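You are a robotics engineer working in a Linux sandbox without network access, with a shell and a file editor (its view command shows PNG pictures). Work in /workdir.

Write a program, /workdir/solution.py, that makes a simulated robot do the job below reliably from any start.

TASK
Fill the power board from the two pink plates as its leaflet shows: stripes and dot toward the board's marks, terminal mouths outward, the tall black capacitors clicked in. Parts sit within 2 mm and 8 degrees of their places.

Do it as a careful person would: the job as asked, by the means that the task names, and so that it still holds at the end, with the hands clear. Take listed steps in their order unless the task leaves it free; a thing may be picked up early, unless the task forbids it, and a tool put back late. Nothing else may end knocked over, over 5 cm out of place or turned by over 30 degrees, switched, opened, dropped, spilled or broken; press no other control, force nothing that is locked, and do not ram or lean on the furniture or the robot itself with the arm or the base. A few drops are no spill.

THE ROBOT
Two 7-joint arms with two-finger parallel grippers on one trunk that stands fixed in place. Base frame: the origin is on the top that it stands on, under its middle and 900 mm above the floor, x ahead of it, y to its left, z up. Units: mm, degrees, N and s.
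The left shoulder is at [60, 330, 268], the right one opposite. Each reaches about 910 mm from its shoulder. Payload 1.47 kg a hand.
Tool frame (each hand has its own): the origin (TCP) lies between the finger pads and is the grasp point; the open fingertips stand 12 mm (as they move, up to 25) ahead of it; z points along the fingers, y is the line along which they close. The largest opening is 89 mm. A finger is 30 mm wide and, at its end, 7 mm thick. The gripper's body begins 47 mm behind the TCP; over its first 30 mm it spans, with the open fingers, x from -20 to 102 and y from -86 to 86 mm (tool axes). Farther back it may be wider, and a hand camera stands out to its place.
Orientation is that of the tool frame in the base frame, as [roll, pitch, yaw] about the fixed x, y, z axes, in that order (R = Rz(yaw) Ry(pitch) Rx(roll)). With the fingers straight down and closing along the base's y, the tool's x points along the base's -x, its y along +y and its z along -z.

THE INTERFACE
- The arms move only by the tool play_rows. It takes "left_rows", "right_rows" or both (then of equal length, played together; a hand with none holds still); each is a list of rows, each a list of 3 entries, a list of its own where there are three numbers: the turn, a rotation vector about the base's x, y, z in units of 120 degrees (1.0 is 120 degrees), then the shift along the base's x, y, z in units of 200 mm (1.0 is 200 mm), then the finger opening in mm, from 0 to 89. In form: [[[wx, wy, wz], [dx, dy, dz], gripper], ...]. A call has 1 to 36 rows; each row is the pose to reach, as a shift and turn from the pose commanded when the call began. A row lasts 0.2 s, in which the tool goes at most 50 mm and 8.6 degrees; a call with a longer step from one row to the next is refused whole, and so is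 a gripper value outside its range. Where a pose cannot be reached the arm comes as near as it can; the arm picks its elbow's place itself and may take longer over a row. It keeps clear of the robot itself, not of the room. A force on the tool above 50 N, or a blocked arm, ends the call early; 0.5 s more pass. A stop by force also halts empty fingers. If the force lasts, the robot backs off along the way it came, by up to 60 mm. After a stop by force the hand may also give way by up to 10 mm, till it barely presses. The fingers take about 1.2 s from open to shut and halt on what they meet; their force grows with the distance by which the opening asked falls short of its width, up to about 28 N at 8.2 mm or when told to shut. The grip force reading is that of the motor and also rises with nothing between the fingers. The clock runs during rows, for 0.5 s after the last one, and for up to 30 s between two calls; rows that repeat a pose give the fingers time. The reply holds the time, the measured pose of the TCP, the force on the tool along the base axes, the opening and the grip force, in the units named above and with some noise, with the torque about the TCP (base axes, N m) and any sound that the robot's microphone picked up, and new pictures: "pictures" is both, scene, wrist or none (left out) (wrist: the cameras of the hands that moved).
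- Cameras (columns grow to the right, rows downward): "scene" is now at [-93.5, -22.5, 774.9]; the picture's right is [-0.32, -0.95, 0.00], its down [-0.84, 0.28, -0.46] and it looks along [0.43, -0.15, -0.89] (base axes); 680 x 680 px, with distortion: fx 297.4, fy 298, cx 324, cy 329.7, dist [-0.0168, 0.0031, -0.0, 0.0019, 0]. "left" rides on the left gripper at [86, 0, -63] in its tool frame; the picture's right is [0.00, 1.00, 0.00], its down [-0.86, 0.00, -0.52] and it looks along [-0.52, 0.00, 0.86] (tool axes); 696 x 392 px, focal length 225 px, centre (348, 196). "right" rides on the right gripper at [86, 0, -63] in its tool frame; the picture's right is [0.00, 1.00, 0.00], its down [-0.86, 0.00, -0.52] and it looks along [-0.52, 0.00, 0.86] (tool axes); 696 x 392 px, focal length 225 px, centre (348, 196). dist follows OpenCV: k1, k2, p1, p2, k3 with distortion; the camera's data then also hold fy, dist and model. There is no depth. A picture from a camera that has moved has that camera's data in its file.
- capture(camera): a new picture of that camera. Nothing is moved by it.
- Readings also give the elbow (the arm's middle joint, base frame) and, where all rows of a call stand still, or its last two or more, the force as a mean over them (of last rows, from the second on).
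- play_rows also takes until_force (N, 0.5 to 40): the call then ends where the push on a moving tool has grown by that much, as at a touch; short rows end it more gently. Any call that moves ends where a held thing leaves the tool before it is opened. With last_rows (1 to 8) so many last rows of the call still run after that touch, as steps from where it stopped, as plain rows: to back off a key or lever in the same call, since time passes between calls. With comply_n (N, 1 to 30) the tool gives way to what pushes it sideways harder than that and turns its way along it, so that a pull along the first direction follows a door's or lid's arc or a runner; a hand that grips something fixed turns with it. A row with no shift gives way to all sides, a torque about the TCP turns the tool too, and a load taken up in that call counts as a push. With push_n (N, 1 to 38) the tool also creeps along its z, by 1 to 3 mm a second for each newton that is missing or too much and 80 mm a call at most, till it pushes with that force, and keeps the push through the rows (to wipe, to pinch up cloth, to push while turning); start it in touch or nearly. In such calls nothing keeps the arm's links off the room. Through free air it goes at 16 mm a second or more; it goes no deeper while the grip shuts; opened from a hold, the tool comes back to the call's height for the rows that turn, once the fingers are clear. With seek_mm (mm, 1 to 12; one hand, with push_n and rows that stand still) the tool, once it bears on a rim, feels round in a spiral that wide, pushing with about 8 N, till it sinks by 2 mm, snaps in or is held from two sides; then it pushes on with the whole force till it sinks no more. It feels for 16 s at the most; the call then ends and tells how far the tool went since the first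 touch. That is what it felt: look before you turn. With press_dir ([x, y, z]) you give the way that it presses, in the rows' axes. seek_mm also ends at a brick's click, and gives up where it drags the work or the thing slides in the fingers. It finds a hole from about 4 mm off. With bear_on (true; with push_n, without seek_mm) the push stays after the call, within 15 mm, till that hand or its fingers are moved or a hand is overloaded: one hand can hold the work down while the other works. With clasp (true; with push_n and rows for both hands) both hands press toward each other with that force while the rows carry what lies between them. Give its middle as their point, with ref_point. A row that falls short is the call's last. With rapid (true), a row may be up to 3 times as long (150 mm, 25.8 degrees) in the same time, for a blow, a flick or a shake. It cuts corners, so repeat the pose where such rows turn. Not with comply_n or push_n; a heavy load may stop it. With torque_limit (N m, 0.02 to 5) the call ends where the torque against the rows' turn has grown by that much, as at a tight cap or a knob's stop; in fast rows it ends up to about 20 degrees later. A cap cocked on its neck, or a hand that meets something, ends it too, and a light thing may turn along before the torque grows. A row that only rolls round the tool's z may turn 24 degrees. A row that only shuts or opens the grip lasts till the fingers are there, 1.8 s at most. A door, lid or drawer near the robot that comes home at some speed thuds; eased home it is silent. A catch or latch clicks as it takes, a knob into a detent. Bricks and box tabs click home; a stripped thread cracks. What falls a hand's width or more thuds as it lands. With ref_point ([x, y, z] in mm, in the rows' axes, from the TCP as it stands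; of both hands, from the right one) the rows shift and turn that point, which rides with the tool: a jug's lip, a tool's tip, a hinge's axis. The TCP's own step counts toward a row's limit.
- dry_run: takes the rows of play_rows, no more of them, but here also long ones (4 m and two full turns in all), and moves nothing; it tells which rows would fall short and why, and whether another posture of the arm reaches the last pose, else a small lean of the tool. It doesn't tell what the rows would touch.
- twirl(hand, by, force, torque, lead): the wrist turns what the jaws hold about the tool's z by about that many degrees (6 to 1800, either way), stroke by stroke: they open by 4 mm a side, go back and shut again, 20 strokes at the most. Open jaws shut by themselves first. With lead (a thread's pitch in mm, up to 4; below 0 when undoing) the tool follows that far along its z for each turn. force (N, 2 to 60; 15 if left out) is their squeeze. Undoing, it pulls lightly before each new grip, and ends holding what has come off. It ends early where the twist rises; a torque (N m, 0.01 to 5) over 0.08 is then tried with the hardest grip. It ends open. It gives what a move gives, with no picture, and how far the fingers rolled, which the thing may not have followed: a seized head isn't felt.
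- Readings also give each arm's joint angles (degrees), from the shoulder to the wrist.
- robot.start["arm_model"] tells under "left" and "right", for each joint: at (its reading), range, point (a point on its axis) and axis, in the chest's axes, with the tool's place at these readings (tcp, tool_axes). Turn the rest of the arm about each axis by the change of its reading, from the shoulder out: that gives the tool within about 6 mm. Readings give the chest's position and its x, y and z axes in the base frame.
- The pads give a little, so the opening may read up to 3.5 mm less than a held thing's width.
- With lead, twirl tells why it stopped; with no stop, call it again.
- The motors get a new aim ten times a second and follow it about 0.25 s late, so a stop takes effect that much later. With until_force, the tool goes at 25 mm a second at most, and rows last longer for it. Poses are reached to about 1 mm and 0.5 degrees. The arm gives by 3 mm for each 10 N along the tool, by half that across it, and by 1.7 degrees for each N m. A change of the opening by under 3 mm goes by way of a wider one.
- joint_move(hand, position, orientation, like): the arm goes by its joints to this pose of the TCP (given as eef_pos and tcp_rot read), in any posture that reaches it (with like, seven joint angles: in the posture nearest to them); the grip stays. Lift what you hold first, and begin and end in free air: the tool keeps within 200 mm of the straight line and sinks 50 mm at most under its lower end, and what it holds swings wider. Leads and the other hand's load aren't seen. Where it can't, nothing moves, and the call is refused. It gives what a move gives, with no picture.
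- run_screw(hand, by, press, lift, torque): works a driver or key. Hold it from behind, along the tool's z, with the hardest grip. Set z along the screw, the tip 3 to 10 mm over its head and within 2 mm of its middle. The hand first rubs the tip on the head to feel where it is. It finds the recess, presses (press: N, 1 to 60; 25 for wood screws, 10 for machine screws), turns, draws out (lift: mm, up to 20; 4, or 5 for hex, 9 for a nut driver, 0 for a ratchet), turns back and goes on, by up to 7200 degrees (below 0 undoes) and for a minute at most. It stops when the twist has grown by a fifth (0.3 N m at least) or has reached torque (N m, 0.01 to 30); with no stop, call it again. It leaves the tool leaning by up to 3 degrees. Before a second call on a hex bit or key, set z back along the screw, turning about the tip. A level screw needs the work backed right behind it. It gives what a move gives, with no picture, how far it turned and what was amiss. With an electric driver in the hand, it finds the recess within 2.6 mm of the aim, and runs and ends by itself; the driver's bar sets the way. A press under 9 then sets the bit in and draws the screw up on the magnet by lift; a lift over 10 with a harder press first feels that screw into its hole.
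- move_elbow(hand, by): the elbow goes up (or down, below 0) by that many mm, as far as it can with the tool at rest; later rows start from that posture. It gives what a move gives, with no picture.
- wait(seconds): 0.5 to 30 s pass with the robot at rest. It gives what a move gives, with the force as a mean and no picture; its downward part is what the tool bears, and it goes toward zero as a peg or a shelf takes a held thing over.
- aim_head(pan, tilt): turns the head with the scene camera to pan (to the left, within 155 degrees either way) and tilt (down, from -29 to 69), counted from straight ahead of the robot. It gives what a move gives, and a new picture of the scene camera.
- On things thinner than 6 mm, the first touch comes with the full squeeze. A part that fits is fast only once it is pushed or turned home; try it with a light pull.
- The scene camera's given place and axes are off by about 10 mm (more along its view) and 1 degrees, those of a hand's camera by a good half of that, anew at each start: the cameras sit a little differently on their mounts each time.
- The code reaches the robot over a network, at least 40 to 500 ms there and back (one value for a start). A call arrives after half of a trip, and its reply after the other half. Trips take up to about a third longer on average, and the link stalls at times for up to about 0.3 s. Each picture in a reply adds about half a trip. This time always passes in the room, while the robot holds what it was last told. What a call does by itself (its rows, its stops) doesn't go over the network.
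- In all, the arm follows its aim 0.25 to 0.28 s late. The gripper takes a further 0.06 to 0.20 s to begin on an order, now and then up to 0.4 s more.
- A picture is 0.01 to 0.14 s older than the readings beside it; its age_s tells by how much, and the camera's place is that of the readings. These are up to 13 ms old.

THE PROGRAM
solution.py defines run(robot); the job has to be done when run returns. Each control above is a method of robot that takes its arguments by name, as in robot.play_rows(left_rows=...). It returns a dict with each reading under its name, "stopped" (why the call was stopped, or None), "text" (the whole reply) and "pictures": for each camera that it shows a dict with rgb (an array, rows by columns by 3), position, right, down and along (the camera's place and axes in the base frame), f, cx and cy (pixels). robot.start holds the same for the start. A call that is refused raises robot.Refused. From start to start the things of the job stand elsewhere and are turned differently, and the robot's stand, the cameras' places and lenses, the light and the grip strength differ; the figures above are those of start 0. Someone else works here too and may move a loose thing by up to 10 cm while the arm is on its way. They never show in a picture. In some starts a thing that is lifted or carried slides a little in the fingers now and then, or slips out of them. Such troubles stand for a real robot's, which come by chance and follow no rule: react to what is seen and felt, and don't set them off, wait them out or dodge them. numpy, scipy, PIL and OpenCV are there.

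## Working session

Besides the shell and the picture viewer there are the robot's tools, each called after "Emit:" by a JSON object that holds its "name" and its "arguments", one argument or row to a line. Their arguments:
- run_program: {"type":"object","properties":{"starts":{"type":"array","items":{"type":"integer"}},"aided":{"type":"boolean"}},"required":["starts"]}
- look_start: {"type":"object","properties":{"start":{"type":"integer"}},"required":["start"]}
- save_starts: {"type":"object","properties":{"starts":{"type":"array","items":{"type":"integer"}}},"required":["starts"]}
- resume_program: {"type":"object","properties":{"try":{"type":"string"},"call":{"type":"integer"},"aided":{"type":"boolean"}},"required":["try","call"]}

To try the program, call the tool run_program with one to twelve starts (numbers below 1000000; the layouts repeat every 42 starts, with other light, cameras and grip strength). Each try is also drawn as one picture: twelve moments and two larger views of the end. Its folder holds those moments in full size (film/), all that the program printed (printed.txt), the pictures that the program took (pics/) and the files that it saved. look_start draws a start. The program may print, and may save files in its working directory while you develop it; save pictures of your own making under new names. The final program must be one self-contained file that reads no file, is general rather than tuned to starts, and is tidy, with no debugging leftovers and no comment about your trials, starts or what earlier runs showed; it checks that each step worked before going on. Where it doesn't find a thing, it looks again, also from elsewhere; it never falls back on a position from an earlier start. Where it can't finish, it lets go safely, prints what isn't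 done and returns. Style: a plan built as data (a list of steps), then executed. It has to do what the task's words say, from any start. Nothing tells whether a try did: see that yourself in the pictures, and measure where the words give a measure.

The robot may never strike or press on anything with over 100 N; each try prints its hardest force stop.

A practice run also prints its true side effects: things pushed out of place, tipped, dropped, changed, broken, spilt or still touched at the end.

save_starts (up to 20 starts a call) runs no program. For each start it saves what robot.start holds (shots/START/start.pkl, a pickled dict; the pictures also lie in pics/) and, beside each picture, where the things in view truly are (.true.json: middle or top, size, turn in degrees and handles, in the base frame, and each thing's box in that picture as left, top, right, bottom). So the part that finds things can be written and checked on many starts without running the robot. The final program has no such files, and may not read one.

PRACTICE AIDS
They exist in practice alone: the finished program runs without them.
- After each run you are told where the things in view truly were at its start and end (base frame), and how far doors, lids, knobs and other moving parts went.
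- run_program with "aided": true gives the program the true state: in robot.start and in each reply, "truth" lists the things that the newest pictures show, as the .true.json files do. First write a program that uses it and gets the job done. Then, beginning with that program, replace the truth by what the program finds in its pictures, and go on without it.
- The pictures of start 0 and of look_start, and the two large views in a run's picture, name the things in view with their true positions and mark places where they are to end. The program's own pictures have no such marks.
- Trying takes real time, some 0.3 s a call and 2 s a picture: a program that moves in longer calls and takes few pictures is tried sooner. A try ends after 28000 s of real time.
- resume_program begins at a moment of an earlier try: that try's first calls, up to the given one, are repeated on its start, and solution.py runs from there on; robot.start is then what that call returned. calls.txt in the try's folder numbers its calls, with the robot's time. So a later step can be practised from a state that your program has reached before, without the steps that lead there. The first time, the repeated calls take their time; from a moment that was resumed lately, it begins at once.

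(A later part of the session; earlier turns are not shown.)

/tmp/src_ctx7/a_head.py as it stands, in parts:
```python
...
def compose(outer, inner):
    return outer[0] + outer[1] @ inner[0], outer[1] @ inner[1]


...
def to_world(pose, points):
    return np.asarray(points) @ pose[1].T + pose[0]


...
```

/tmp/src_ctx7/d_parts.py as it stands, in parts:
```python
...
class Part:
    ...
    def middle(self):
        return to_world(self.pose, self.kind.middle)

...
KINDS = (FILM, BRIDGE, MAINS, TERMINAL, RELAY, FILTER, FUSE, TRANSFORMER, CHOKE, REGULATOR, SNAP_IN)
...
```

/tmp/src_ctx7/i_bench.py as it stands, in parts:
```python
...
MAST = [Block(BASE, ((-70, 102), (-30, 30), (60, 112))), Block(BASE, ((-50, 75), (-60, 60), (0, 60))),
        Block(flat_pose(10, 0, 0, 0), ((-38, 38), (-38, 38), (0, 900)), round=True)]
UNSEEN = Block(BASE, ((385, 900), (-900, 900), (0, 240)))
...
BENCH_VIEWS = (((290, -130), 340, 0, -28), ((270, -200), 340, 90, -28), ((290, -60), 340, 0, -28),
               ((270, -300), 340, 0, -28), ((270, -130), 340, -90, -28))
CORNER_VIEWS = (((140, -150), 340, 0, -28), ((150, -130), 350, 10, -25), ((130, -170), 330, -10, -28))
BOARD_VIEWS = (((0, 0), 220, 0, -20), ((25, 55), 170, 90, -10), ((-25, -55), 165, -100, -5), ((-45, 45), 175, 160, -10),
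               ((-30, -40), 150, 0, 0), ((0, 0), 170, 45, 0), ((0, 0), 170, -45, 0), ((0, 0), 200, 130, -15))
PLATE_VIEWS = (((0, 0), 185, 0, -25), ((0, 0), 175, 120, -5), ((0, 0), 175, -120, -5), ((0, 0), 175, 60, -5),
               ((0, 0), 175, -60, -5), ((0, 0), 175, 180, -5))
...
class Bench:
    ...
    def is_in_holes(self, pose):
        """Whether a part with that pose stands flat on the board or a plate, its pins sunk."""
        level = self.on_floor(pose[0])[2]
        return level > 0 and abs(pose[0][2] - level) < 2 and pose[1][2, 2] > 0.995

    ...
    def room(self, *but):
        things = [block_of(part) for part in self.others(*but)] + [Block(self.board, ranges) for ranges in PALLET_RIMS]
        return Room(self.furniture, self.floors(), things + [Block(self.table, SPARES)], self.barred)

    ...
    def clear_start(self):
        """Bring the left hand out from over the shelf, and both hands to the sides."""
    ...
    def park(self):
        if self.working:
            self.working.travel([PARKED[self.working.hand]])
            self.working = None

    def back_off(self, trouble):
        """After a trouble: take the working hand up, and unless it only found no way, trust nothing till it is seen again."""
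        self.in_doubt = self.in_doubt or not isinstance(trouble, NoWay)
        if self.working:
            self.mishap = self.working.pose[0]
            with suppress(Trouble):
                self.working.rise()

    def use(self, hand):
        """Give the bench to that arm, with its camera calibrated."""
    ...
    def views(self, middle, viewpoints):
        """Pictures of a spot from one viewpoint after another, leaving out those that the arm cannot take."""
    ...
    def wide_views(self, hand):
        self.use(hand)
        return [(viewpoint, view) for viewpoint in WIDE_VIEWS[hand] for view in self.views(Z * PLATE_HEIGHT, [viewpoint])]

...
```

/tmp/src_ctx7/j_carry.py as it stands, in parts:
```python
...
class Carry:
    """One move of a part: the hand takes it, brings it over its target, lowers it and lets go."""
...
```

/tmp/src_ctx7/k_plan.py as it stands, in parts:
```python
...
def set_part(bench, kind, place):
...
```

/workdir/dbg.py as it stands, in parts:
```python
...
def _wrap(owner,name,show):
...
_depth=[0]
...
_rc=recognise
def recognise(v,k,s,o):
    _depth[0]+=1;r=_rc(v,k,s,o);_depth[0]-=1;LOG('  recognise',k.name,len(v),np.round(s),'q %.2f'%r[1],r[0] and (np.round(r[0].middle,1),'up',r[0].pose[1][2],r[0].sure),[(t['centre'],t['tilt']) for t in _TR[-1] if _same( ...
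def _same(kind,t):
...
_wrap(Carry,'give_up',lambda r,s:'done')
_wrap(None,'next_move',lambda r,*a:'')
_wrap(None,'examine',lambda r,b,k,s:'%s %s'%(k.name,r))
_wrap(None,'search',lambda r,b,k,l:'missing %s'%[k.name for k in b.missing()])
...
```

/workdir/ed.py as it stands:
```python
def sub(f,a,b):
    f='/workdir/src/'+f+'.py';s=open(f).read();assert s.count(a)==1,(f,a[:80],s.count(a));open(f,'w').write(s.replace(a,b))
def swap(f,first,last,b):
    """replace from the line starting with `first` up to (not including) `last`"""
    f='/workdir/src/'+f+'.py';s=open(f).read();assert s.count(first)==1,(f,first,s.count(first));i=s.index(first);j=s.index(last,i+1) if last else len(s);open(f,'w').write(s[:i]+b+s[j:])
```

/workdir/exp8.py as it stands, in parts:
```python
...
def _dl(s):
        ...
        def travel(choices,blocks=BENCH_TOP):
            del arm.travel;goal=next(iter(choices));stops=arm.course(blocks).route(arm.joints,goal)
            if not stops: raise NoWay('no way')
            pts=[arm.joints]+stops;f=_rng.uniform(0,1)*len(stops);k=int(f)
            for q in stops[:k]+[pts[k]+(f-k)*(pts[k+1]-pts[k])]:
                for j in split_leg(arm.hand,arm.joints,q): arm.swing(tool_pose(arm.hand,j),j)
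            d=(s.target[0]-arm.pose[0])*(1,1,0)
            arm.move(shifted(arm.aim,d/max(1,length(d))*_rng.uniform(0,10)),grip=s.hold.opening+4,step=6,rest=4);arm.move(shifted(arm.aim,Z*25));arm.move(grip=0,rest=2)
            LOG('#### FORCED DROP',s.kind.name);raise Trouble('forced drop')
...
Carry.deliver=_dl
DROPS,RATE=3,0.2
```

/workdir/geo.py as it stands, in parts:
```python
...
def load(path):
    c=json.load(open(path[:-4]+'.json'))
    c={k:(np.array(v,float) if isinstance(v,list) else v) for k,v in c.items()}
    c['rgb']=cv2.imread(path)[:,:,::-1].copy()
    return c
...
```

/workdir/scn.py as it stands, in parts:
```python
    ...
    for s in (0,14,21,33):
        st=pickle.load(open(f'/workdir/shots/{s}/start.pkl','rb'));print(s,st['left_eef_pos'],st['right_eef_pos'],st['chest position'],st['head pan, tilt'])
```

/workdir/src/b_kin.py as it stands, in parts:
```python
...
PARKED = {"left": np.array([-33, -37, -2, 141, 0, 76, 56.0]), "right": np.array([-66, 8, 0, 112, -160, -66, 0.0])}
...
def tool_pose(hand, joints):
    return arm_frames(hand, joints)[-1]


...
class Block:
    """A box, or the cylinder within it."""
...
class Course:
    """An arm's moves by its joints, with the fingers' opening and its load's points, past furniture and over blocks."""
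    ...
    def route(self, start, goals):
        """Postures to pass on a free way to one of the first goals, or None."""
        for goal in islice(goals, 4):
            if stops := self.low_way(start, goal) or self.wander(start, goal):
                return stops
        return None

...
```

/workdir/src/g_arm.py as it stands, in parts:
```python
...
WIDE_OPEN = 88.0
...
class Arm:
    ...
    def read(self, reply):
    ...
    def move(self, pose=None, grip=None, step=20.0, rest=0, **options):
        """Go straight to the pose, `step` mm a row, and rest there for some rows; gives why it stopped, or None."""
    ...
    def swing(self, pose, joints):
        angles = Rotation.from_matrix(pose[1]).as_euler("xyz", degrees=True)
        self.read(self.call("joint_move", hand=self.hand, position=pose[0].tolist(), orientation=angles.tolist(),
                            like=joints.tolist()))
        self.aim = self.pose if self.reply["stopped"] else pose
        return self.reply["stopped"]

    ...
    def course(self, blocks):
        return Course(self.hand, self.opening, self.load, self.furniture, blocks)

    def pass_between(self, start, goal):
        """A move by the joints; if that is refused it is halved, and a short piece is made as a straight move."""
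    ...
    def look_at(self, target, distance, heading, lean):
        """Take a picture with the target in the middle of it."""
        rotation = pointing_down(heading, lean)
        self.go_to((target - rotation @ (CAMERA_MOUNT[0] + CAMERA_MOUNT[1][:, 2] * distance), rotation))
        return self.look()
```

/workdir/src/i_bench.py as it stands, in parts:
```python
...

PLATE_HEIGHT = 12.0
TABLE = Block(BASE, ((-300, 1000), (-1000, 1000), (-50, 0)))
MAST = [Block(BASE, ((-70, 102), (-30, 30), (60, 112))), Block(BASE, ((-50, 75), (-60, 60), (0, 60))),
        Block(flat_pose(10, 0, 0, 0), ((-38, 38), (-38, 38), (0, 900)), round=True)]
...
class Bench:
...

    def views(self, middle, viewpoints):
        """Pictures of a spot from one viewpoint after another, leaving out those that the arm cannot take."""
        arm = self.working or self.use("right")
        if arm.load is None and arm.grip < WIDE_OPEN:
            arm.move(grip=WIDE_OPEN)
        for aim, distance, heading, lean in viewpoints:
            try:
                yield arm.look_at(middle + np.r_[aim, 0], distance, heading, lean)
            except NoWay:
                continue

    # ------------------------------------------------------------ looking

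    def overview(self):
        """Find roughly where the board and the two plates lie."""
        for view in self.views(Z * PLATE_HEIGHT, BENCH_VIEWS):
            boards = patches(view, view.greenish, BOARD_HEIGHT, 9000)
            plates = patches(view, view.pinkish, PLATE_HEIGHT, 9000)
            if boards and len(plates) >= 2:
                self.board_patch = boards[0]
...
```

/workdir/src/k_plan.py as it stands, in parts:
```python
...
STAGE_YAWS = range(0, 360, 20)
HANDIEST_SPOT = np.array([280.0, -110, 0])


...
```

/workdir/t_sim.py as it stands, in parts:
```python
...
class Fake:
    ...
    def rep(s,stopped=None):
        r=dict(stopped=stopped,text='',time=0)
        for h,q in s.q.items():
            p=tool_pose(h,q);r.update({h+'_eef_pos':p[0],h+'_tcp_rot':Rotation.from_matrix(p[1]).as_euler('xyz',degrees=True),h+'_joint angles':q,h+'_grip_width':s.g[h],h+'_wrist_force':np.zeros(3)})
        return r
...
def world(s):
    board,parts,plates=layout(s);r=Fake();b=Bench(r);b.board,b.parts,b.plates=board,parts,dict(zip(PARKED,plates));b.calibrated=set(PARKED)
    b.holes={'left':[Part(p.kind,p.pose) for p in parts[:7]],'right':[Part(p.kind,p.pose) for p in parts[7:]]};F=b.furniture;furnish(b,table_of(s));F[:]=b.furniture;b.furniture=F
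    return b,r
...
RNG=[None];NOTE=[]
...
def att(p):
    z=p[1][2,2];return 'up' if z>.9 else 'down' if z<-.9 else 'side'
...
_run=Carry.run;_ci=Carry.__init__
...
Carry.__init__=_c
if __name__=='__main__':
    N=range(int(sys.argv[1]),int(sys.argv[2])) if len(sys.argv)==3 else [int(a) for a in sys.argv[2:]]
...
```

```bash
cd /workdir; python - <<'E'
s=open('dbg.py').read()
s=s.replace("def recognise(v,k,s,o):\n    _depth[0]+=1;r=_rc(v,k,s,o)","def recognise(v,k,s,o,e):\n    _depth[0]+=1;r=_rc(v,k,s,o,e)")
s=s.replace("_wrap(None,'examine',lambda r,b,k,s:","_wrap(None,'examine',lambda r,b,k,s,*a:")
s=s.replace("_wrap(None,'next_move',","_wrap(Course,'wander',lambda r,*a:str(r and len(r)))\n_wrap(None,'next_move',")
open('dbg.py','w').write(s)
s=open('exp8.py').read()
s=s.replace("goal=next(iter(choices));stops=arm.course(blocks).route(arm.joints,goal)","stops=arm.course(blocks).route(arm.joints,choices)")
s=s.replace("arm.swing(tool_pose(arm.hand,j),j)","arm.pass_between(arm.joints,j)")
s=s.replace("DROPS,RATE=3,0.2","DROPS,RATE=1,0.1")
open('exp8.py','w').write(s)
E
sleep 420; cat /tmp/sim1.txt
```

```text
1 filter ca side [ 346 -289   27] r SEAT(-50,39 c18) 7s
2 regulator side [ 333 -313   29] r side(20,20 c13) r SEAT(-65,25 c16) 14s
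0 regulator down [ 350 -209   38] l side(9,-66 c11) r SEAT(-65,25 c19) 25s
3 ring chok side [311 -58   9] ROUGH l side(0,0 c19) l hole(-55,35 c12) l SEAT(0,0 c1) 13s
5 fuse hold side [ 172 -472   19] r hole(-65,25 c16) r SEAT(0,0 c2) 3s
6 output re side [ 179 -339   14] r up(-65,25 c13) r SEAT(0,0 c2) 5s
7 snap-in c side [ 317 -447   24] r hole(25,-65 c7) r SEAT(0,0 c3) 4s
4 transform side [406 -16  18] r side(20,20 c10) l SEAT(-65,25 c10) 24s
9 output re side [ 304 -432   26] r SEAT(-65,25 c10) 2s
10 ring chok up [367  47  33] l SEAT(0,0 c2) 1s
11 bridge re side [ 277 -126   28] l hole(25,-65 c16) l SEAT(0,0 c3) 10s
12 filter ca down [ 358 -299   31] r side(-65,10 c15) r SEAT(25,-65 c15) 13s
13 snap-in c side [ 343 -223   31] r hole(35,-55 c14) r SEAT(0,0 c2) 2s
14 bridge re side [ 286 -170   28] l side(0,0 c5) l hole(25,-65 c20) l SEAT(0,0 c1) 11s
15 snap-in c side [ 290 -479   24] r hole(25,-65 c7) r SEAT(0,0 c2) 3s
16 filter ca side [ 361 -306   27] r hole(-65,25 c14) r SEAT(0,0 c2) 9s
17 transform side [ 374 -167   37] r up(-50,39 c20) l SEAT(0,0 c1) 24s
18 snap-in c side [ 373 -355   12] r hole(-52,35 c21) r SEAT(0,0 c2) 4s
19 filter ca side [ 340 -450   20] r hole(-45,45 c13) r SEAT(0,0 c2) 20s
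20 snap-in c side [ 300 -465   24] r hole(-64,25 c8) r SEAT(0,0 c2) 4s
8 transform side [435 -72  21] !no way was found to bring the tran !no way was found to bring the tran !no way was found to bring the tran !no way was found to bring the tran FAIL 140s
22 ring chok side [346  25  26] [regul]l side(-55,21 c10) l SEAT(25,-65 c10) 8s
23 film capa side [298 -60  13] l SEAT(-60,29 c11) 6s
24 output re side [ 230 -481   26] r SEAT(-60,29 c12) 3s
25 filter ca down [ 353 -216   31] l side(-65,10 c9) r SEAT(30,-59 c15) 18s
26 regulator down [ 392 -189   38] l side(9,-66 c12) r SEAT(-60,29 c15) 30s
27 film capa down [ 272 -163   28] l side(29,-46 c11) l SEAT(25,-65 c11) 13s
28 fuse hold side [ 206 -507   19] r side(4,4 c2) r hole(-65,25 c16) r SEAT(0,0 c2) 20s
29 snap-in c side [ 228 -488   24] r hole(25,-65 c7) r SEAT(0,0 c3) 8s
30 film capa side [315 -39   5] l side(0,0 c4) l SEAT(-65,25 c14) 6s
31 filter ca side [ 315 -305   27] r hole(25,-65 c17) r SEAT(0,0 c2) 10s
32 regulator side [292 -44  17] r SEAT(35,-55 c19) 11s
33 regulator side [ 400 -164   36] ROUGH [trans]l up(29,29 c29) r SEAT(25,-65 c15) 41s
34 film capa side [279  88  25] [trans]l up(0,0 c2) l SEAT(25,-65 c13) 12s
35 film capa side [301 -11  25] l side(-5,-5 c12) l SEAT(30,-59 c11) 21s
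```

```bash
cd /workdir; sleep 200; pkill -f t_sim.py; tail -n +36 /tmp/sim1.txt; cat build.py; python build.py dbg.py exp8.py; python -c "import ast;ast.parse(open('solution.py').read())"; cat summ.py ctx.py
```

```text
36 output re down [ 296 -347   10] r down(-5,-5 c10) l side(-50,26 c15) r SEAT(-50,39 c14) 53s
37 bridge re side [223 -31   9] l side(0,0 c5) l SEAT(25,-65 c12) 14s
38 output te down [ 288 -282   28] r side(-34,41 c15) r SEAT(30,-59 c16) 21s
21 output te side [ 132 -310    7] !no way was found to bring the outp !no way was found to bring the outp !no way was found to bring the outp !no way was found to bring the outp FAIL 335s
39 snap-in c side [ 340 -385   12] r hole(25,-65 c9) r SEAT(0,0 c3) 7s
40 filter ca side [ 281 -365    8] r SEAT(-5,-5 c3) 6s
42 film capa side [274 -59   5] ROUGH l side(0,0 c15) l SEAT(-60,29 c17) 12s
41 fuse hold down [ 236 -459   25] r side(9,-66 c13) r hole(-60,29 c18) !the right arm did not arrive (fell !no fuse holder was found !no fuse holder was found !no fuse holder was found FAIL 38s
43 filter ca side [ 311 -247   27] r side(-4,-4 c12) l SEAT(-64,25 c11) 31s
45 snap-in c side [ 278 -456   24] r hole(-65,25 c8) r SEAT(-5,-5 c3) 4s
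46 filter ca down [ 289 -223   31] l side(25,-51 c13) r SEAT(30,-59 c15) 14s
47 film capa down [169 -94   9] l side(-65,10 c12) l SEAT(-65,25 c14) 13s
44 fuse hold down [ 270 -410   13] r side(15,-57 c22) l SEAT(-65,25 c14) 48s
48 bridge re side [294 -42   9] r hole(25,-65 c22) l SEAT(0,0 c2) 10s
49 film capa side [301 -51   5] l side(0,0 c3) l SEAT(-65,25 c14) 15s
50 ring chok side [342  32  26] l side(-24,-24 c14) l SEAT(25,-65 c9) 14s
51 output re down [ 276 -286   29] l side(20,-55 c13) r SEAT(-65,25 c10) 22s
52 snap-in c side [ 419 -368   12] r side(0,0 c2) r hole(-55,35 c14) r SEAT(0,0 c3) 25s
53 transform side [345  21  33] l SEAT(-65,25 c9) 5s
55 snap-in c side [ 407 -330   12] r hole(24,-65 c13) r SEAT(0,0 c2) 6s
"""build.py [extra files]: solution.py = src/[a-h]*.py + extras"""
import sys,glob
open('solution.py','w').write(''.join(open(f).read() for f in sorted(glob.glob('src/*.py'))+sys.argv[1:]))
"""summ.py RUN: per start, one line per carry"""
import sys,re,glob
for f in sorted(glob.glob(f'runs/{sys.argv[1]}_start{sys.argv[2] if len(sys.argv)>2 else "*"}/log.txt')):
    out=[]
    for l in open(f):
        l=re.sub(r'\s+',' ',l).replace('[ ','[').strip()
        if l.startswith('=='): out.append('\n'+l[3:8].strip()+' '+re.search('(left|right)( ROUGH)? from',l).group(1)[0])
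        elif not out: continue
        elif l.startswith('push_in'): out.append('in' if 'True' in l else 'OUT');out[-1]+=re.search(r'height (\S+)',l).group(1)[:-1]
        elif 'first touch' in l: out.append('seek')
        elif l.startswith('is_fast'): out.append(l[:13])
        elif l.startswith('follow_board False'): out.append('noboard')
        elif l.startswith('let_go'):
            v=[float(x) for x in re.search(r'off \[(.*?)\]',l).group(1).split()];out.append(('SET' if 'None' not in l else 'put')+'(%.1f %.1f %.0f)'%(v[0],v[1],v[5]))
        elif l.startswith('!!') and 'no free way' not in l: out.append('!'+l.split(' ',3)[3][:70])
        elif l.startswith('####'): out.append(l[3:16])
    print(f.split('/')[1],' '.join(out).replace(' \n',' | ').replace('\n',''))
"""ctx.py run start pattern before [after] [nth]: compact log context"""
import sys,re,glob
f=glob.glob(f'runs/{sys.argv[1]}_start{sys.argv[2]}/log.txt')[0];L=open(f).read().split('\n')
hits=[i for i,l in enumerate(L) if re.search(sys.argv[3],l)]
b=int(sys.argv[4]);a=int(sys.argv[5]) if len(sys.argv)>5 else 0
if len(sys.argv)>6: hits=[hits[int(sys.argv[6])]]
for i in hits:
    for l in L[max(0,i-b):i+a+1]:
        if l.strip().startswith(('take ','line_up','let_go')): continue
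        l=re.sub(r' q \[.*?\]','',l) if 'Q' not in sys.argv else l;l=re.sub(r'\(\d+\.\ds\)','',l);l=re.sub(r'stopped( in row \d+)? \((left|right) hand\): ','S:',l);l=l.replace('the force on the tool changed by as much as was asked','force');l=re.sub(r'; the commanded.*?($|\{)',r' \1',l)
        print(re.sub(r'\s+',' ',l).replace('[ ','[')[:230])
    print('--')
```

Emit:
{"name": "run_program", "arguments": {
  "starts": [129,182,231,201,190,191],
  "aided": true
}}

```text
start 129: the program ran to its end; ended at 996 s after 613 calls; force stops 0; side effects: none; picture: runs/021_start129/film.png
truly, at the start (base frame, mm): solder pallet middle [301.0, -209.0, 12.0], turned -97.0 degrees; potted transformer middle [372.0, 89.0, 25.0], turned 9.0 degrees; finned regulator middle [381.0, 18.0, 27.0], turned -81.0 degrees; ring choke middle [319.0, 80.0, 24.0], turned -81.0 degrees; bridge rectifier middle [330.0, 9.0, 14.0], turned 9.0 degrees; film capacitor middle [273.0, 73.0, 18.0], turned -81.0 degrees; film capacitor middle [285.0, 2.0, 18.0], turned 9.0 degrees; mains terminal middle [234.0, 28.0, 18.0], turned -81.0 degrees; filter capacitor middle [262.0, -410.0, 21.0], turned -76.0 degrees; filter capacitor middle [274.0, -457.0, 21.0], turned 104.0 degrees; filter capacitor middle [285.0, -504.0, 21.0], turned -166.0 degrees; upright fuse holder middle [194.0, -526.0, 21.0], turned 14.0 degrees; output relay middle [218.0, -431.0, 19.0], turned 104.0 degrees; output relay middle [235.0, -499.0, 19.0], turned -76.0 degrees; output terminal middle [171.0, -433.0, 18.0], turned -76.0 degrees; output terminal middle [182.0, -479.0, 18.0], turned 104.0 degrees
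truly, at the end (base frame, mm): solder pallet middle [301.0, -208.0, 12.0], turned -97.0 degrees; potted transformer middle [362.0, -139.0, 32.0], turned -97.0 degrees; finned regulator middle [341.0, -296.0, 35.0], turned -97.0 degrees; ring choke middle [319.0, -126.0, 31.0], turned -97.0 degrees; bridge rectifier middle [314.0, -168.0, 21.0], turned -97.0 degrees; film capacitor middle [278.0, -165.0, 25.0], turned -97.0 degrees; film capacitor middle [283.0, -122.0, 25.0], turned 83.0 degrees; mains terminal middle [246.0, -132.0, 25.0], turned -96.0 degrees; filter capacitor middle [301.0, -271.0, 28.0], turned -96.0 degrees; filter capacitor middle [309.0, -206.0, 28.0], turned -98.0 degrees; filter capacitor middle [305.0, -238.0, 28.0], turned -97.0 degrees; upright fuse holder middle [298.0, -303.0, 29.0], turned 85.0 degrees; output relay middle [264.0, -281.0, 26.0], turned -97.0 degrees; output relay middle [270.0, -227.0, 26.0], turned -97.0 degrees; output terminal middle [234.0, -223.0, 25.0], turned -97.0 degrees; output terminal middle [228.0, -276.0, 25.0], turned -97.0 degrees
Trouble in 'set the output terminal at (76, -64)': forced drop
The board is filled.
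views 174 worst [1.1 1.7] ['snap-i unseen', 'snap-i unseen'] cpu 183

start 182: the program ran to its end; ended at 171 s after 68 calls; force stops 0; side effects: none; picture: runs/021_start182/film.png
truly, at the start (base frame, mm): solder pallet middle [330.0, -189.0, 12.0], turned -87.0 degrees; potted transformer middle [429.0, 114.0, 25.0], turned -25.0 degrees; finned regulator middle [397.0, 50.0, 27.0], turned -115.0 degrees; ring choke middle [381.0, 137.0, 24.0], turned -115.0 degrees; bridge rectifier middle [350.0, 72.0, 14.0], turned -25.0 degrees; film capacitor middle [339.0, 157.0, 18.0], turned -115.0 degrees; film capacitor middle [308.0, 92.0, 18.0], turned -25.0 degrees; mains terminal middle [281.0, 142.0, 18.0], turned -115.0 degrees; filter capacitor middle [307.0, -377.0, 21.0], turned -92.0 degrees; filter capacitor middle [306.0, -425.0, 21.0], turned 88.0 degrees; filter capacitor middle [304.0, -473.0, 21.0], turned 178.0 degrees; upright fuse holder middle [210.0, -471.0, 21.0], turned -2.0 degrees; output relay middle [259.0, -386.0, 19.0], turned 88.0 degrees; output relay middle [257.0, -456.0, 19.0], turned -92.0 degrees; output terminal middle [213.0, -375.0, 18.0], turned -92.0 degrees; output terminal middle [212.0, -423.0, 18.0], turned 88.0 degrees
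truly, at the end (base frame, mm): solder pallet middle [330.0, -189.0, 12.0], turned -87.0 degrees; potted transformer middle [429.0, 114.0, 25.0], turned -25.0 degrees; finned regulator middle [397.0, 50.0, 27.0], turned -115.0 degrees; ring choke middle [381.0, 137.0, 24.0], turned -115.0 degrees; bridge rectifier middle [350.0, 72.0, 14.0], turned -25.0 degrees; film capacitor middle [339.0, 157.0, 18.0], turned -115.0 degrees; film capacitor middle [308.0, 92.0, 18.0], turned -25.0 degrees; mains terminal middle [281.0, 142.0, 18.0], turned -115.0 degrees; filter capacitor middle [307.0, -377.0, 21.0], turned -92.0 degrees; filter capacitor middle [306.0, -425.0, 21.0], turned 88.0 degrees; filter capacitor middle [304.0, -473.0, 21.0], turned 178.0 degrees; upright fuse holder middle [210.0, -471.0, 21.0], turned -2.0 degrees; output relay middle [259.0, -386.0, 19.0], turned 88.0 degrees; output relay middle [257.0, -456.0, 19.0], turned -92.0 degrees; output terminal middle [213.0, -375.0, 18.0], turned -92.0 degrees; snap-in capacitor middle [357.0, -387.0, 28.0], turned 88.0 degrees
Trouble in 'find the parts in the left plate': a pink plate is not where it was seen
Trouble in 'find the parts in the left plate': a pink plate is not where it was seen
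Trouble in 'find the parts in the left plate': a pink plate is not where it was seen
Not done: find the parts in the left plate
Not done: keep pictures of the bench
Not done: take stock after a trouble
Not done: set the film capacitor at (-84, -28)
Not done: set the film capacitor at (-40, -28)
Not done: set the bridge rectifier at (-42, 8)
Not done: set the mains terminal at (-70, -64)
Not done: set the output terminal at (22, -64)
Not done: set the output terminal at (76, -64)
Not done: set the output relay at (22, -28)
Not done: set the output relay at (76, -28)
Not done: set the filter capacitor at (-4, 8)
Not done: set the filter capacitor at (29, 8)
Not done: set the filter capacitor at (62, 8)
Not done: set the fuse holder at (94, 8)
Not done: set the transformer at (-76, 52)
Not done: set the ring choke at (-84, 8)
Not done: set the regulator at (82, 52)
Not done: set the snap-in capacitor at (-14, 52)
Not done: set the snap-in capacitor at (30, 52)
Not done: check the filled board
Not done: take the hands away
views 23 worst [0 0] ['film c unseen', 'film c unseen', 'bridge unseen', 'mains  unseen', 'output unseen', 'output unseen', 'output unseen', 'output unseen', 'filter unseen', 'filter unseen', 'filter unseen', 'fuse h unseen', 'transf unseen', 'ring c unseen', 'regula unseen', 'snap-i unseen', 'snap-i unseen'] cpu 37

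start 231: the program ran to its end; ended at 984 s after 552 calls; force stops 0; side effects: none; picture: runs/021_start231/film.png
truly, at the start (base frame, mm): solder pallet middle [278.0, -231.0, 12.0], turned -90.0 degrees; potted transformer middle [361.0, 43.0, 25.0], turned -19.0 degrees; finned regulator middle [336.0, -24.0, 27.0], turned -109.0 degrees; ring choke middle [310.0, 61.0, 24.0], turned -109.0 degrees; bridge rectifier middle [287.0, -8.0, 14.0], turned -19.0 degrees; film capacitor middle [267.0, 75.0, 18.0], turned -109.0 degrees; film capacitor middle [243.0, 7.0, 18.0], turned -19.0 degrees; mains terminal middle [211.0, 54.0, 18.0], turned -109.0 degrees; filter capacitor middle [275.0, -415.0, 21.0], turned -93.0 degrees; filter capacitor middle [272.0, -463.0, 21.0], turned 87.0 degrees; filter capacitor middle [270.0, -511.0, 21.0], turned 177.0 degrees; upright fuse holder middle [176.0, -506.0, 21.0], turned -3.0 degrees; output relay middle [226.0, -423.0, 19.0], turned 87.0 degrees; output relay middle [223.0, -493.0, 19.0], turned -93.0 degrees; output terminal middle [181.0, -411.0, 18.0], turned -93.0 degrees; output terminal middle [179.0, -458.0, 18.0], turned 87.0 degrees
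truly, at the end (base frame, mm): solder pallet middle [277.0, -235.0, 12.0], turned -89.0 degrees; potted transformer middle [329.0, -159.0, 32.0], turned -90.0 degrees; finned regulator middle [327.0, -317.0, 35.0], turned -90.0 degrees; ring choke middle [285.0, -151.0, 31.0], turned -89.0 degrees; bridge rectifier middle [284.0, -193.0, 21.0], turned -89.0 degrees; film capacitor middle [249.0, -195.0, 25.0], turned -90.0 degrees; film capacitor middle [248.0, -151.0, 25.0], turned -90.0 degrees; mains terminal middle [213.0, -166.0, 25.0], turned -89.0 degrees; filter capacitor middle [285.0, -297.0, 28.0], turned -91.0 degrees; filter capacitor middle [285.0, -264.0, 28.0], turned -90.0 degrees; filter capacitor middle [285.0, -231.0, 28.0], turned -91.0 degrees; upright fuse holder middle [286.0, -329.0, 29.0], turned -89.0 degrees; output relay middle [249.0, -311.0, 26.0], turned -90.0 degrees; output relay middle [249.0, -257.0, 26.0], turned -90.0 degrees; output terminal middle [214.0, -257.0, 25.0], turned -90.0 degrees; output terminal middle [214.0, -311.0, 25.0], turned -90.0 degrees
Trouble in 'set the filter capacitor at (29, 8)': forced drop
The board is filled.
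views 155 worst [1.5 1.5] ['snap-i unseen', 'snap-i unseen'] cpu 137

start 201: the program ran to its end; ended at 1005 s after 586 calls; force stops 0; side effects: none; picture: runs/021_start201/film.png
truly, at the start (base frame, mm): solder pallet middle [338.0, -190.0, 12.0], turned -93.0 degrees; potted transformer middle [283.0, 149.0, 25.0], turned 33.0 degrees; finned regulator middle [320.0, 88.0, 27.0], turned -57.0 degrees; ring choke middle [238.0, 120.0, 24.0], turned -57.0 degrees; bridge rectifier middle [277.0, 60.0, 14.0], turned 33.0 degrees; film capacitor middle [199.0, 95.0, 18.0], turned -57.0 degrees; film capacitor middle [238.0, 35.0, 18.0], turned 33.0 degrees; mains terminal middle [181.0, 38.0, 18.0], turned -57.0 degrees; filter capacitor middle [275.0, -384.0, 21.0], turned -94.0 degrees; filter capacitor middle [272.0, -432.0, 21.0], turned 86.0 degrees; filter capacitor middle [269.0, -480.0, 21.0], turned 176.0 degrees; upright fuse holder middle [175.0, -474.0, 21.0], turned -4.0 degrees; output relay middle [227.0, -391.0, 19.0], turned 86.0 degrees; output relay middle [222.0, -461.0, 19.0], turned -94.0 degrees; output terminal middle [181.0, -378.0, 18.0], turned -94.0 degrees; output terminal middle [178.0, -426.0, 18.0], turned 86.0 degrees
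truly, at the end (base frame, mm): solder pallet middle [336.0, -189.0, 12.0], turned -92.0 degrees; potted transformer middle [392.0, -115.0, 32.0], turned -92.0 degrees; finned regulator middle [382.0, -273.0, 35.0], turned -92.0 degrees; ring choke middle [348.0, -106.0, 31.0], turned -93.0 degrees; bridge rectifier middle [346.0, -148.0, 21.0], turned -92.0 degrees; film capacitor middle [312.0, -104.0, 25.0], turned -93.0 degrees; film capacitor middle [310.0, -148.0, 25.0], turned 87.0 degrees; mains terminal middle [275.0, -116.0, 25.0], turned -92.0 degrees; filter capacitor middle [341.0, -251.0, 28.0], turned -93.0 degrees; filter capacitor middle [344.0, -186.0, 28.0], turned -93.0 degrees; filter capacitor middle [343.0, -219.0, 28.0], turned -91.0 degrees; upright fuse holder middle [340.0, -283.0, 29.0], turned -91.0 degrees; output relay middle [307.0, -210.0, 26.0], turned -92.0 degrees; output relay middle [305.0, -264.0, 26.0], turned -92.0 degrees; output terminal middle [271.0, -209.0, 25.0], turned -93.0 degrees; output terminal middle [269.0, -263.0, 25.0], turned -91.0 degrees
Trouble in 'set the fuse holder at (94, 8)': forced drop
The board is filled.
views 168 worst [1.3 1.5] ['snap-i unseen', 'snap-i unseen'] cpu 133

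start 190: the program ran to its end; ended at 910 s after 535 calls; force stops 0; side effects: none; picture: runs/021_start190/film.png
truly, at the start (base frame, mm): solder pallet middle [303.0, -213.0, 12.0], turned -103.0 degrees; potted transformer middle [351.0, 64.0, 25.0], turned -4.0 degrees; finned regulator middle [344.0, -8.0, 27.0], turned -94.0 degrees; ring choke middle [297.0, 67.0, 24.0], turned -94.0 degrees; bridge rectifier middle [293.0, -5.0, 14.0], turned -4.0 degrees; film capacitor middle [251.0, 70.0, 18.0], turned -94.0 degrees; film capacitor middle [247.0, -2.0, 18.0], turned -4.0 degrees; mains terminal middle [203.0, 35.0, 18.0], turned -94.0 degrees; filter capacitor middle [351.0, -428.0, 21.0], turned -89.0 degrees; filter capacitor middle [352.0, -476.0, 21.0], turned 91.0 degrees; filter capacitor middle [353.0, -524.0, 21.0], turned -179.0 degrees; upright fuse holder middle [259.0, -526.0, 21.0], turned 1.0 degrees; output relay middle [303.0, -439.0, 19.0], turned 91.0 degrees; output relay middle [305.0, -509.0, 19.0], turned -89.0 degrees; output terminal middle [257.0, -430.0, 18.0], turned -89.0 degrees; output terminal middle [258.0, -478.0, 18.0], turned 91.0 degrees
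truly, at the end (base frame, mm): solder pallet middle [299.0, -213.0, 12.0], turned -104.0 degrees; potted transformer middle [368.0, -152.0, 32.0], turned -104.0 degrees; finned regulator middle [328.0, -305.0, 35.0], turned -104.0 degrees; ring choke middle [327.0, -134.0, 31.0], turned -104.0 degrees; bridge rectifier middle [317.0, -175.0, 21.0], turned -104.0 degrees; film capacitor middle [282.0, -168.0, 25.0], turned -104.0 degrees; film capacitor middle [293.0, -125.0, 25.0], turned 76.0 degrees; mains terminal middle [254.0, -130.0, 25.0], turned -104.0 degrees; filter capacitor middle [292.0, -275.0, 28.0], turned -106.0 degrees; filter capacitor middle [308.0, -212.0, 28.0], turned -105.0 degrees; filter capacitor middle [300.0, -243.0, 28.0], turned -105.0 degrees; upright fuse holder middle [285.0, -307.0, 29.0], turned 77.0 degrees; output relay middle [267.0, -228.0, 26.0], turned -105.0 degrees; output relay middle [253.0, -280.0, 26.0], turned -104.0 degrees; output terminal middle [232.0, -219.0, 25.0], turned -104.0 degrees; output terminal middle [219.0, -272.0, 25.0], turned -104.0 degrees
Trouble in 'set the film capacitor at (-84, -28)': forced drop
The board is filled.
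views 155 worst [1.4 2. ] ['snap-i unseen', 'snap-i unseen'] cpu 106

start 191: the program ran to its end; ended at 859 s after 560 calls; force stops 0; side effects: none; picture: runs/021_start191/film.png
truly, at the start (base frame, mm): solder pallet middle [293.0, -217.0, 12.0], turned -107.0 degrees; potted transformer middle [402.0, 77.0, 25.0], turned -16.0 degrees; finned regulator middle [380.0, 9.0, 27.0], turned -106.0 degrees; ring choke middle [350.0, 92.0, 24.0], turned -106.0 degrees; bridge rectifier middle [330.0, 23.0, 14.0], turned -16.0 degrees; film capacitor middle [306.0, 105.0, 18.0], turned -106.0 degrees; film capacitor middle [286.0, 36.0, 18.0], turned -16.0 degrees; mains terminal middle [251.0, 81.0, 18.0], turned -106.0 degrees; filter capacitor middle [328.0, -419.0, 21.0], turned -84.0 degrees; filter capacitor middle [333.0, -467.0, 21.0], turned 96.0 degrees; filter capacitor middle [338.0, -515.0, 21.0], turned -174.0 degrees; upright fuse holder middle [244.0, -525.0, 21.0], turned 6.0 degrees; output relay middle [281.0, -434.0, 19.0], turned 96.0 degrees; output relay middle [288.0, -504.0, 19.0], turned -84.0 degrees; output terminal middle [234.0, -429.0, 18.0], turned -84.0 degrees; output terminal middle [239.0, -477.0, 18.0], turned 96.0 degrees
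truly, at the end (base frame, mm): solder pallet middle [293.0, -217.0, 12.0], turned -107.0 degrees; potted transformer middle [365.0, -159.0, 32.0], turned -106.0 degrees; finned regulator middle [318.0, -310.0, 35.0], turned -107.0 degrees; ring choke middle [325.0, -139.0, 31.0], turned -107.0 degrees; bridge rectifier middle [313.0, -179.0, 21.0], turned -107.0 degrees; film capacitor middle [277.0, -171.0, 25.0], turned -107.0 degrees; film capacitor middle [291.0, -128.0, 25.0], turned -107.0 degrees; mains terminal middle [252.0, -132.0, 25.0], turned -107.0 degrees; filter capacitor middle [283.0, -279.0, 28.0], turned -102.0 degrees; filter capacitor middle [302.0, -215.0, 28.0], turned -107.0 degrees; filter capacitor middle [293.0, -247.0, 28.0], turned -107.0 degrees; upright fuse holder middle [274.0, -309.0, 29.0], turned 73.0 degrees; output relay middle [245.0, -281.0, 26.0], turned -107.0 degrees; output relay middle [260.0, -230.0, 26.0], turned -107.0 degrees; output terminal middle [211.0, -271.0, 25.0], turned -107.0 degrees; output terminal middle [226.0, -219.0, 25.0], turned -107.0 degrees
Trouble in 'set the output terminal at (22, -64)': forced drop
The board is filled.
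views 164 worst [1.1 4.6] ['snap-i unseen', 'snap-i unseen'] cpu 141
```

```bash
cd /workdir; grep -v '^    \.' runs/021_start182/log.txt | cut -c1-200 | head -70; python summ.py 021 | cut -c1-900
```

```text
#### bring the arms to their starting places
#### find the board, the plates and the furniture
  VIEW 0 
  patches [[343.0, -190.0, 93.0]] (0.0s)
  patches [[296.0, -421.0, 178.0], [358.0, 109.0, 154.0]] (0.0s)
  VIEW 1 
  find_table [ -38.  -535.5    0. ] (0.0s)
  find_leaflet [ 500.33 -255.5     0.      0.      0.     -1.67] (0.0s)
  VIEW 2 
  spot_board [ 337.63 -193.91   20.89  -87.41] (1.0s)
  VIEW 3 
  spot_board [ 334.23 -181.86   21.95  -87.36] (1.3s)
  VIEW 4 
  spot_board [ 324.07 -195.56   22.42  -87.33] (1.0s)
  VIEW 5 
  spot_board [ 324.59 -182.53   22.05  -87.25] (0.8s)
  VIEW 6 
  spot_board [ 336.3  -194.31   23.59  -87.46] (1.2s)
  calibrate [ 329.81 -189.4    19.      0.      0.    -87.09] 0.15 [ 5.37 -7.04 -0.47  0.25 -0.19 -0.34  0.36] [42, 31, 30, 41, 41] (0.0s)
  find_table [ -46. -530.    0.] (0.0s)
  find_leaflet [ 491.67 -250.      0.      0.      0.     -1.33] (0.0s)
#### find the parts in the right plate
  VIEW 7 
  VIEW 8 
  VIEW 9 
  find_parts 10 (8.9s)
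  part output relay [ 256.91 -456.3    12.    -92.48] 0.87 104
  part output terminal [ 213.03 -375.11   12.    -91.43] 0.89 143
  part fuse holder [ 210.46 -471.03   12.   -179.82] 0.75 inf
  part output relay [ 258.63 -386.29   12.     89.19] 0.94 120
  part filter capacitor [ 304.32 -473.41   12.    175.21] 0.79 173
  part snap-in capacitor [ 356.66 -386.31   11.99   89.6 ] 0.83 546
  part snap-in capacitor [ 354.95 -446.57   12.     -2.55] 0.70 447
  part filter capacitor [ 305.63 -425.36   12.     85.29] 0.80 206
  part output terminal [ 211.8  -423.04   12.     88.37] 0.87 127
  part filter capacitor [ 306.8  -377.32   12.    -92.5 ] 0.89 208
#### find the parts in the left plate
  VIEW 10 
  spot_board [ 330.78 -188.9     9.77  -86.9 ] (0.8s)
  VIEW 11 
  spot_board [ 330.25 -187.01    9.99  -86.68] (0.8s)
  VIEW 12 
  spot_board [ 329.09 -192.45   10.26  -86.69] (0.7s)
  VIEW 13 
  spot_board [ 327.14 -188.61   10.34  -86.85] (0.9s)
  VIEW 14 
  spot_board [ 333.25 -189.02   11.15  -86.87] (0.7s)
  calibrate [ 329.67 -189.32   19.      0.      0.    -87.1 ] 0.26 [ 0.55  1.68 -9.03  0.27 -0.25  0.2  -0.03] [42, 32, 30, 40, 40] (0.0s)
!! travel NoWay the left arm has no free way
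!! travel NoWay the left arm has no free way
!! travel NoWay the left arm has no free way
!! travel NoWay the left arm has no free way
!! travel NoWay the left arm has no free way
!! travel NoWay the left arm has no free way
#### find the parts in the left plate
!! travel NoWay the left arm has no free way
!! travel NoWay the left arm has no free way
!! travel NoWay the left arm has no free way
!! travel NoWay the left arm has no free way
!! travel NoWay the left arm has no free way
!! travel NoWay the left arm has no free way
#### find the parts in the left plate
!! travel NoWay the left arm has no free way
!! travel NoWay the left arm has no free way
!! travel NoWay the left arm has no free way
!! travel NoWay the left arm has no free way
!! travel NoWay the left arm has no free way
!! travel NoWay the left arm has no free way
  VIEW 15 
  VIEW 16 
021_start129 film l in0.2 SET(0.3 -0.1 1) # set the fil | film l in0.1 SET(0.1 -0.6 0) # set the bri | bridg l in0.0 SET(0.2 -0.1 -1) # set the mai | mains l in0.4 SET(0.4 0.2 -1) # set the out | outpu r in0.4 SET(0.0 -0.3 1) # set the out | outpu r # FORCED DROP !forced drop # take stock  # set the out | outpu r put(-79.0 -19.5 -0) | outpu r in-0.5 put(-372.6 71.2 -94) | outpu r in0.6 SET(-0.3 0.0 -2) # set the out | outpu r in0.6 SET(-0.1 0.0 -1) # set the out | outpu r in0.1 SET(0.3 -0.1 -0) # set the fil | filte r in0.2 SET(0.1 0.2 -1) # set the fil | filte r seek in-0.0 SET(0.3 -0.1 -2) # set the fil | filte r in0.3 SET(-0.0 -0.1 1) # set the fus | fuse r seek in0.0 SET(-0.4 0.2 3) # set the tra | trans l in1.1 SET(-0.1 0.4 -0) # set the rin | ring l seek in0.2 SET(0.1 -0.2 -0) # set the reg | regul l seek in0.3 SET(0.4 0.4 1) # set the sna | snap- r in-0.6 SET(-0.6 0.0 -0) # set th
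021_start182 
021_start190 film l # FORCED DROP !forced drop # take stock  # set the fil | film l in-0.9 put(-98.9 -66.7 -76) # set the fil | film l in0.4 SET(-0.1 0.3 0) # set the bri | bridg l in0.3 SET(-0.1 0.2 0) # set the mai | mains l in0.8 SET(0.3 0.5 -1) # set the out | outpu r in0.2 SET(-0.5 0.3 1) # set the out | outpu r seek in0.9 SET(-0.4 -0.3 -0) # set the out | outpu r seek in0.5 SET(-0.7 -0.1 -1) # set the out | outpu r !the right arm refused (it found no way there; nothing moved) seek in0.3 SET(-0.1 -0.9 -0) # set the fil | filte r in0.7 SET(-0.1 0.0 -1) # set the fil | filte r seek in-0.0 SET(-0.9 -0.3 -2) # set the fil | filte r in0.8 SET(-0.3 0.3 -2) # set the fus | fuse r seek in0.3 SET(0.2 0.1 1) # set the tra | trans l in1.3 SET(-0.5 0.1 -0) # set the rin | ring l in1.2 SET(-0.0 -0.1 -0) # set the reg | regul l in0.5 SET(0.3 0.6 1) # set the sna | snap- r seek in-0.1 SET(-0.1 -0.
021_start191 film l seek in-0.0 SET(-0.3 -0.1 1) # set the fil | film l in0.5 SET(-0.3 0.3 -0) # set the bri | bridg l in0.3 SET(0.1 0.2 -0) # set the mai | mains l in0.3 SET(0.8 -0.1 -2) # set the out | outpu r # FORCED DROP !forced drop # take stock  # set the out | outpu r in0.1 put(7.0 8.3 5) | outpu r in0.5 SET(-0.7 0.2 -1) # set the out | outpu r in0.1 SET(-0.4 0.2 -1) # set the out | outpu r in0.2 SET(-0.4 0.5 -2) # set the out | outpu r in0.7 SET(-0.2 -0.0 -0) # set the fil | filte r in0.6 SET(-0.8 -0.1 -1) # set the fil | filte r in0.3 SET(-0.0 0.3 0) # set the fil | filte r in0.9 SET(0.2 -0.0 5) # set the fus | fuse r in-0.0 SET(-0.5 0.1 1) # set the tra | trans l in0.9 SET(-0.6 0.1 -1) # set the rin | ring l in0.1 SET(0.2 0.2 -0) # set the reg | regul l in0.8 SET(0.3 0.2 -0) # set the sna | snap- r in-0.1 SET(-0.2 -0.2 -1) # set the sna | snap- r in0.1 SET(0.0 0.0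 -0) # check 
021_start201 film l in0.2 SET(0.6 -0.2 -1) # set the fil | film l in0.0 SET(-0.3 -0.3 -1) # set the bri | bridg l in0.0 SET(-0.1 0.1 -1) # set the mai | mains l seek in0.4 noboard SET(0.6 0.1 -2) # set the out | outpu r seek in1.0 SET(0.1 -0.0 -1) # set the out | outpu r seek in3.0 SET(0.7 0.4 1) # set the out | outpu r seek in0.1 SET(0.4 0.5 0) # set the out | outpu r seek in0.1 SET(0.2 0.4 0) # set the fil | filte r in0.3 SET(0.1 0.3 -0) # set the fil | filte r in0.2 SET(-0.2 0.3 1) # set the fil | filte r in0.1 SET(-0.4 -0.3 -1) # set the fus | fuse r # FORCED DROP !forced drop # take stock  # set the fus | fuse r put(-2.2 -17.7 -167) | fuse r seek in0.0 put(8.6 -375.2 9) | fuse r in0.2 SET(0.1 0.2 1) # set the tra | trans l seek in1.0 SET(-0.4 0.6 -0) # set the rin | ring l in-0.0 SET(0.5 0.0 0) # set the reg | regul l in0.4 SET(0.4 -0.4 -0) # set the sna | snap- r in-0.2 SET(-0.5 -0
021_start231 film l seek in0.3 SET(-0.7 -0.6 1) # set the fil | film l in1.0 SET(-0.0 0.1 1) # set the bri | bridg l in0.5 SET(-0.3 -0.2 1) # set the mai | mains l in0.9 SET(0.3 -0.2 1) # set the out | outpu r in0.6 SET(0.1 0.4 -2) # set the out | outpu r in0.1 SET(0.2 0.1 -2) # set the out | outpu r in0.4 SET(0.7 -0.1 -1) # set the out | outpu r seek in0.7 SET(0.2 0.0 -1) # set the fil | filte r in0.9 SET(-0.1 0.2 -2) # set the fil | filte r # FORCED DROP !forced drop # take stock  # set the fil | filte r !the right arm refused (it found no way there; nothing moved) seek in1.3 put(37.8 3.0 -51) # set the fil | filte r seek in0.8 SET(-0.0 -0.3 -1) # set the fus | fuse r seek in0.7 SET(-0.2 -0.3 1) # set the tra | trans l in0.8 SET(-0.6 0.1 0) # set the rin | ring l in2.5 SET(0.7 0.2 0) # set the reg | regul l in0.4 SET(-0.1 -0.2 -1) # set the sna | snap- r in-0.4 SET(-0.2 0.3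 0) # set th
```

```bash
cd /workdir; export OMP_NUM_THREADS=1 OPENBLAS_NUM_THREADS=1; grep -h "find_table\|find_leaflet" runs/021*/log.txt | awk 'NR%4==3||NR%4==0' | paste - - | cut -c1-150
python - <<'E'
from ed import *
swap('i_bench','''    def views(self, middle, viewpoints):''','''    # ------------------------------------------------------------ looking''','''    def views(self, middle, viewpoints):
        """Pictures of a spot from one viewpoint after another; those out of reach come last, moved toward open room."""
        arm, untaken = self.working or self.use("right"), list(viewpoints)
        if arm.load is None and arm.grip < WIDE_OPEN:
            arm.move(grip=WIDE_OPEN)
        for leeway, (aim, *stance) in product((0, 35, 70), viewpoints):
            shift = X * np.clip(HANDIEST_SPOT[0] - middle[0], -leeway, leeway)
            if (aim, *stance) in untaken:
                with suppress(NoWay):
                    yield arm.look_at(middle + np.r_[aim, 0] + shift, *stance)
                    untaken.remove((aim, *stance))

''')
sub('k_plan','''HANDIEST_SPOT = np.array([280.0, -110, 0])
''','')
sub('i_bench','''PLATE_HEIGHT = 12.0
''','''PLATE_HEIGHT = 12.0
HANDIEST_SPOT = np.array([280.0, -110, 0])
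''')
E
cat > t_all.py <<'E'
"""t_all.py layouts: the routine job on the kinematic stand-in"""
import pickle
from t_sim import *
def full(s):
    b,rob=world(s);t=time.time();out=[str(s)];st=pickle.load(open(f'shots/{s}/start.pkl','rb'))
    for h in PARKED: rob.q[h]=np.array(st[h+'_joint angles'],float)
    for a in b.arms.values(): a.read(rob.rep());a.aim=a.pose
    W=[0];_w=Course.wander
    def w(c,*a): W[0]+=1;return _w(c,*a)
    Course.wander=w
    n=lambda m,V,k:len(list(islice(b.views(m,V),k)))
    real=list(b.furniture);b.furniture[:]=MAST+[UNSEEN]
    try:
        b.clear_start();out.append('ov%d%d'%(n(Z*12,BENCH_VIEWS[:1],1),n(0*Z,CORNER_VIEWS[:1],1)))
        b.furniture[:]=MAST+[Block(k.pose,np.add(k.ranges,(-18,18))) for k in real[3:]];out.append('b%d'%n(b.board[0],BOARD_VIEWS,5));b.furniture[:]=real
        for h in ('right','left'):
            b.use(h);p=b.plates[h];m=to_world(p.pose,np.mean(p.ranges,axis=1)*(1,1,0))
            out.append('%s b%d p%d w%d'%(h[0],n(b.board[0],BOARD_VIEWS,5),n(m,PLATE_VIEWS,6),len(b.wide_views(h))))
        def run(c):
            m=c._m;rob.width=c.hold.width;lean=[np.degrees(np.arcsin(-compose(x,m.hold.tool)[1][2,0])) for x in (m.start,m.target)]
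            if m.cost>7 or not c.place: out.append('ROUGH '*m.hold.rough+'%s %s %s(%d,%d c%.0f)'%(c.kind.name[:5],m.hand[0],'SEAT' if c.place else 'hole' if b.is_in_holes(m.target) else att(m.target),*lean,m.cost))
            _run(c)
        Carry.run=run
        for K in KINDS:
            for place in K.places:
                for k in range(3):
                    try: set_part(b,K,place);break
                    except Trouble as e: out.append('!'+K.name[:5]+str(e)[:34]);b.back_off(e)
                else: out.append('FAIL')
        b.park()
    except Trouble as e: out.append('!!'+str(e))
    Course.wander=_w
    return ' '.join(out)+' wander %d %.0fs'%(W[0],time.time()-t)
from t_sim import _run
if __name__=='__main__':
    RNG[0]=np.random.default_rng(0)
    for r in Pool(2).imap_unordered(full,[int(a) for a in sys.argv[1:]] or range(42)): print(r,flush=True)
E
timeout 570 python t_all.py 14 21 33 16 17 23 0 1
```

```text
  find_table [ -46.5 -582.     0. ] (0.0s)	  find_leaflet [ 439.83 -302.      0.      0.      0.      2.67] (0.1s)
  find_table [ -46. -530.    0.] (0.0s)	  find_leaflet [ 491.67 -250.      0.      0.      0.     -1.33] (0.0s)
  find_table [ -47.5 -580.5    0. ] (0.0s)	  find_leaflet [ 469.5 -300.5    0.     0.     0.     0.5] (0.0s)
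  find_table [ -46.5 -579.5    0. ] (0.0s)	  find_leaflet [ 483.83 -299.5     0.      0.      0.      6.33] (0.0s)
  find_table [ -45.5 -530.     0. ] (0.0s)	  find_leaflet [ 466.5 -250.     0.     0.     0.    -1.5] (0.1s)
  find_table [ -96.5 -579.     0. ] (0.0s)	  find_leaflet [ 431.5 -299.     0.     0.     0.    -0.5] (0.0s)
21 ov11 b5 r b5 p6 w2 l b5 p5 w2 wander 1 38s
14 ov11 b5 r b5 p6 w2 l b5 p6 w2 trans l SEAT(25,25 c8) !regulthe left arm did not arrive (fell  !regulthe left arm did not arrive (fell  wander 0 41s
33 ov11 b5 r b5 p6 w2 l b5 p6 w2 wander 0 27s
16 ov11 b5 r b5 p6 w2 l b5 p6 w2 trans l SEAT(25,25 c8) wander 1 30s
23 ov11 b5 r b5 p6 w2 l b5 p6 w2 !film the left arm did not arrive (fell  !film the left arm did not arrive (fell  wander 0 26s
17 ov11 b5 r b5 p6 w2 l b5 p6 w2 !film the left arm did not arrive (fell  !film the left arm did not arrive (fell  trans r up(25,25 c10) wander 1 41s
0 ov11 b5 r b5 p6 w2 l b5 p6 w2 wander 0 19s
1 ov11 b5 r b5 p6 w2 l b5 p6 w2 wander 0 17s
```

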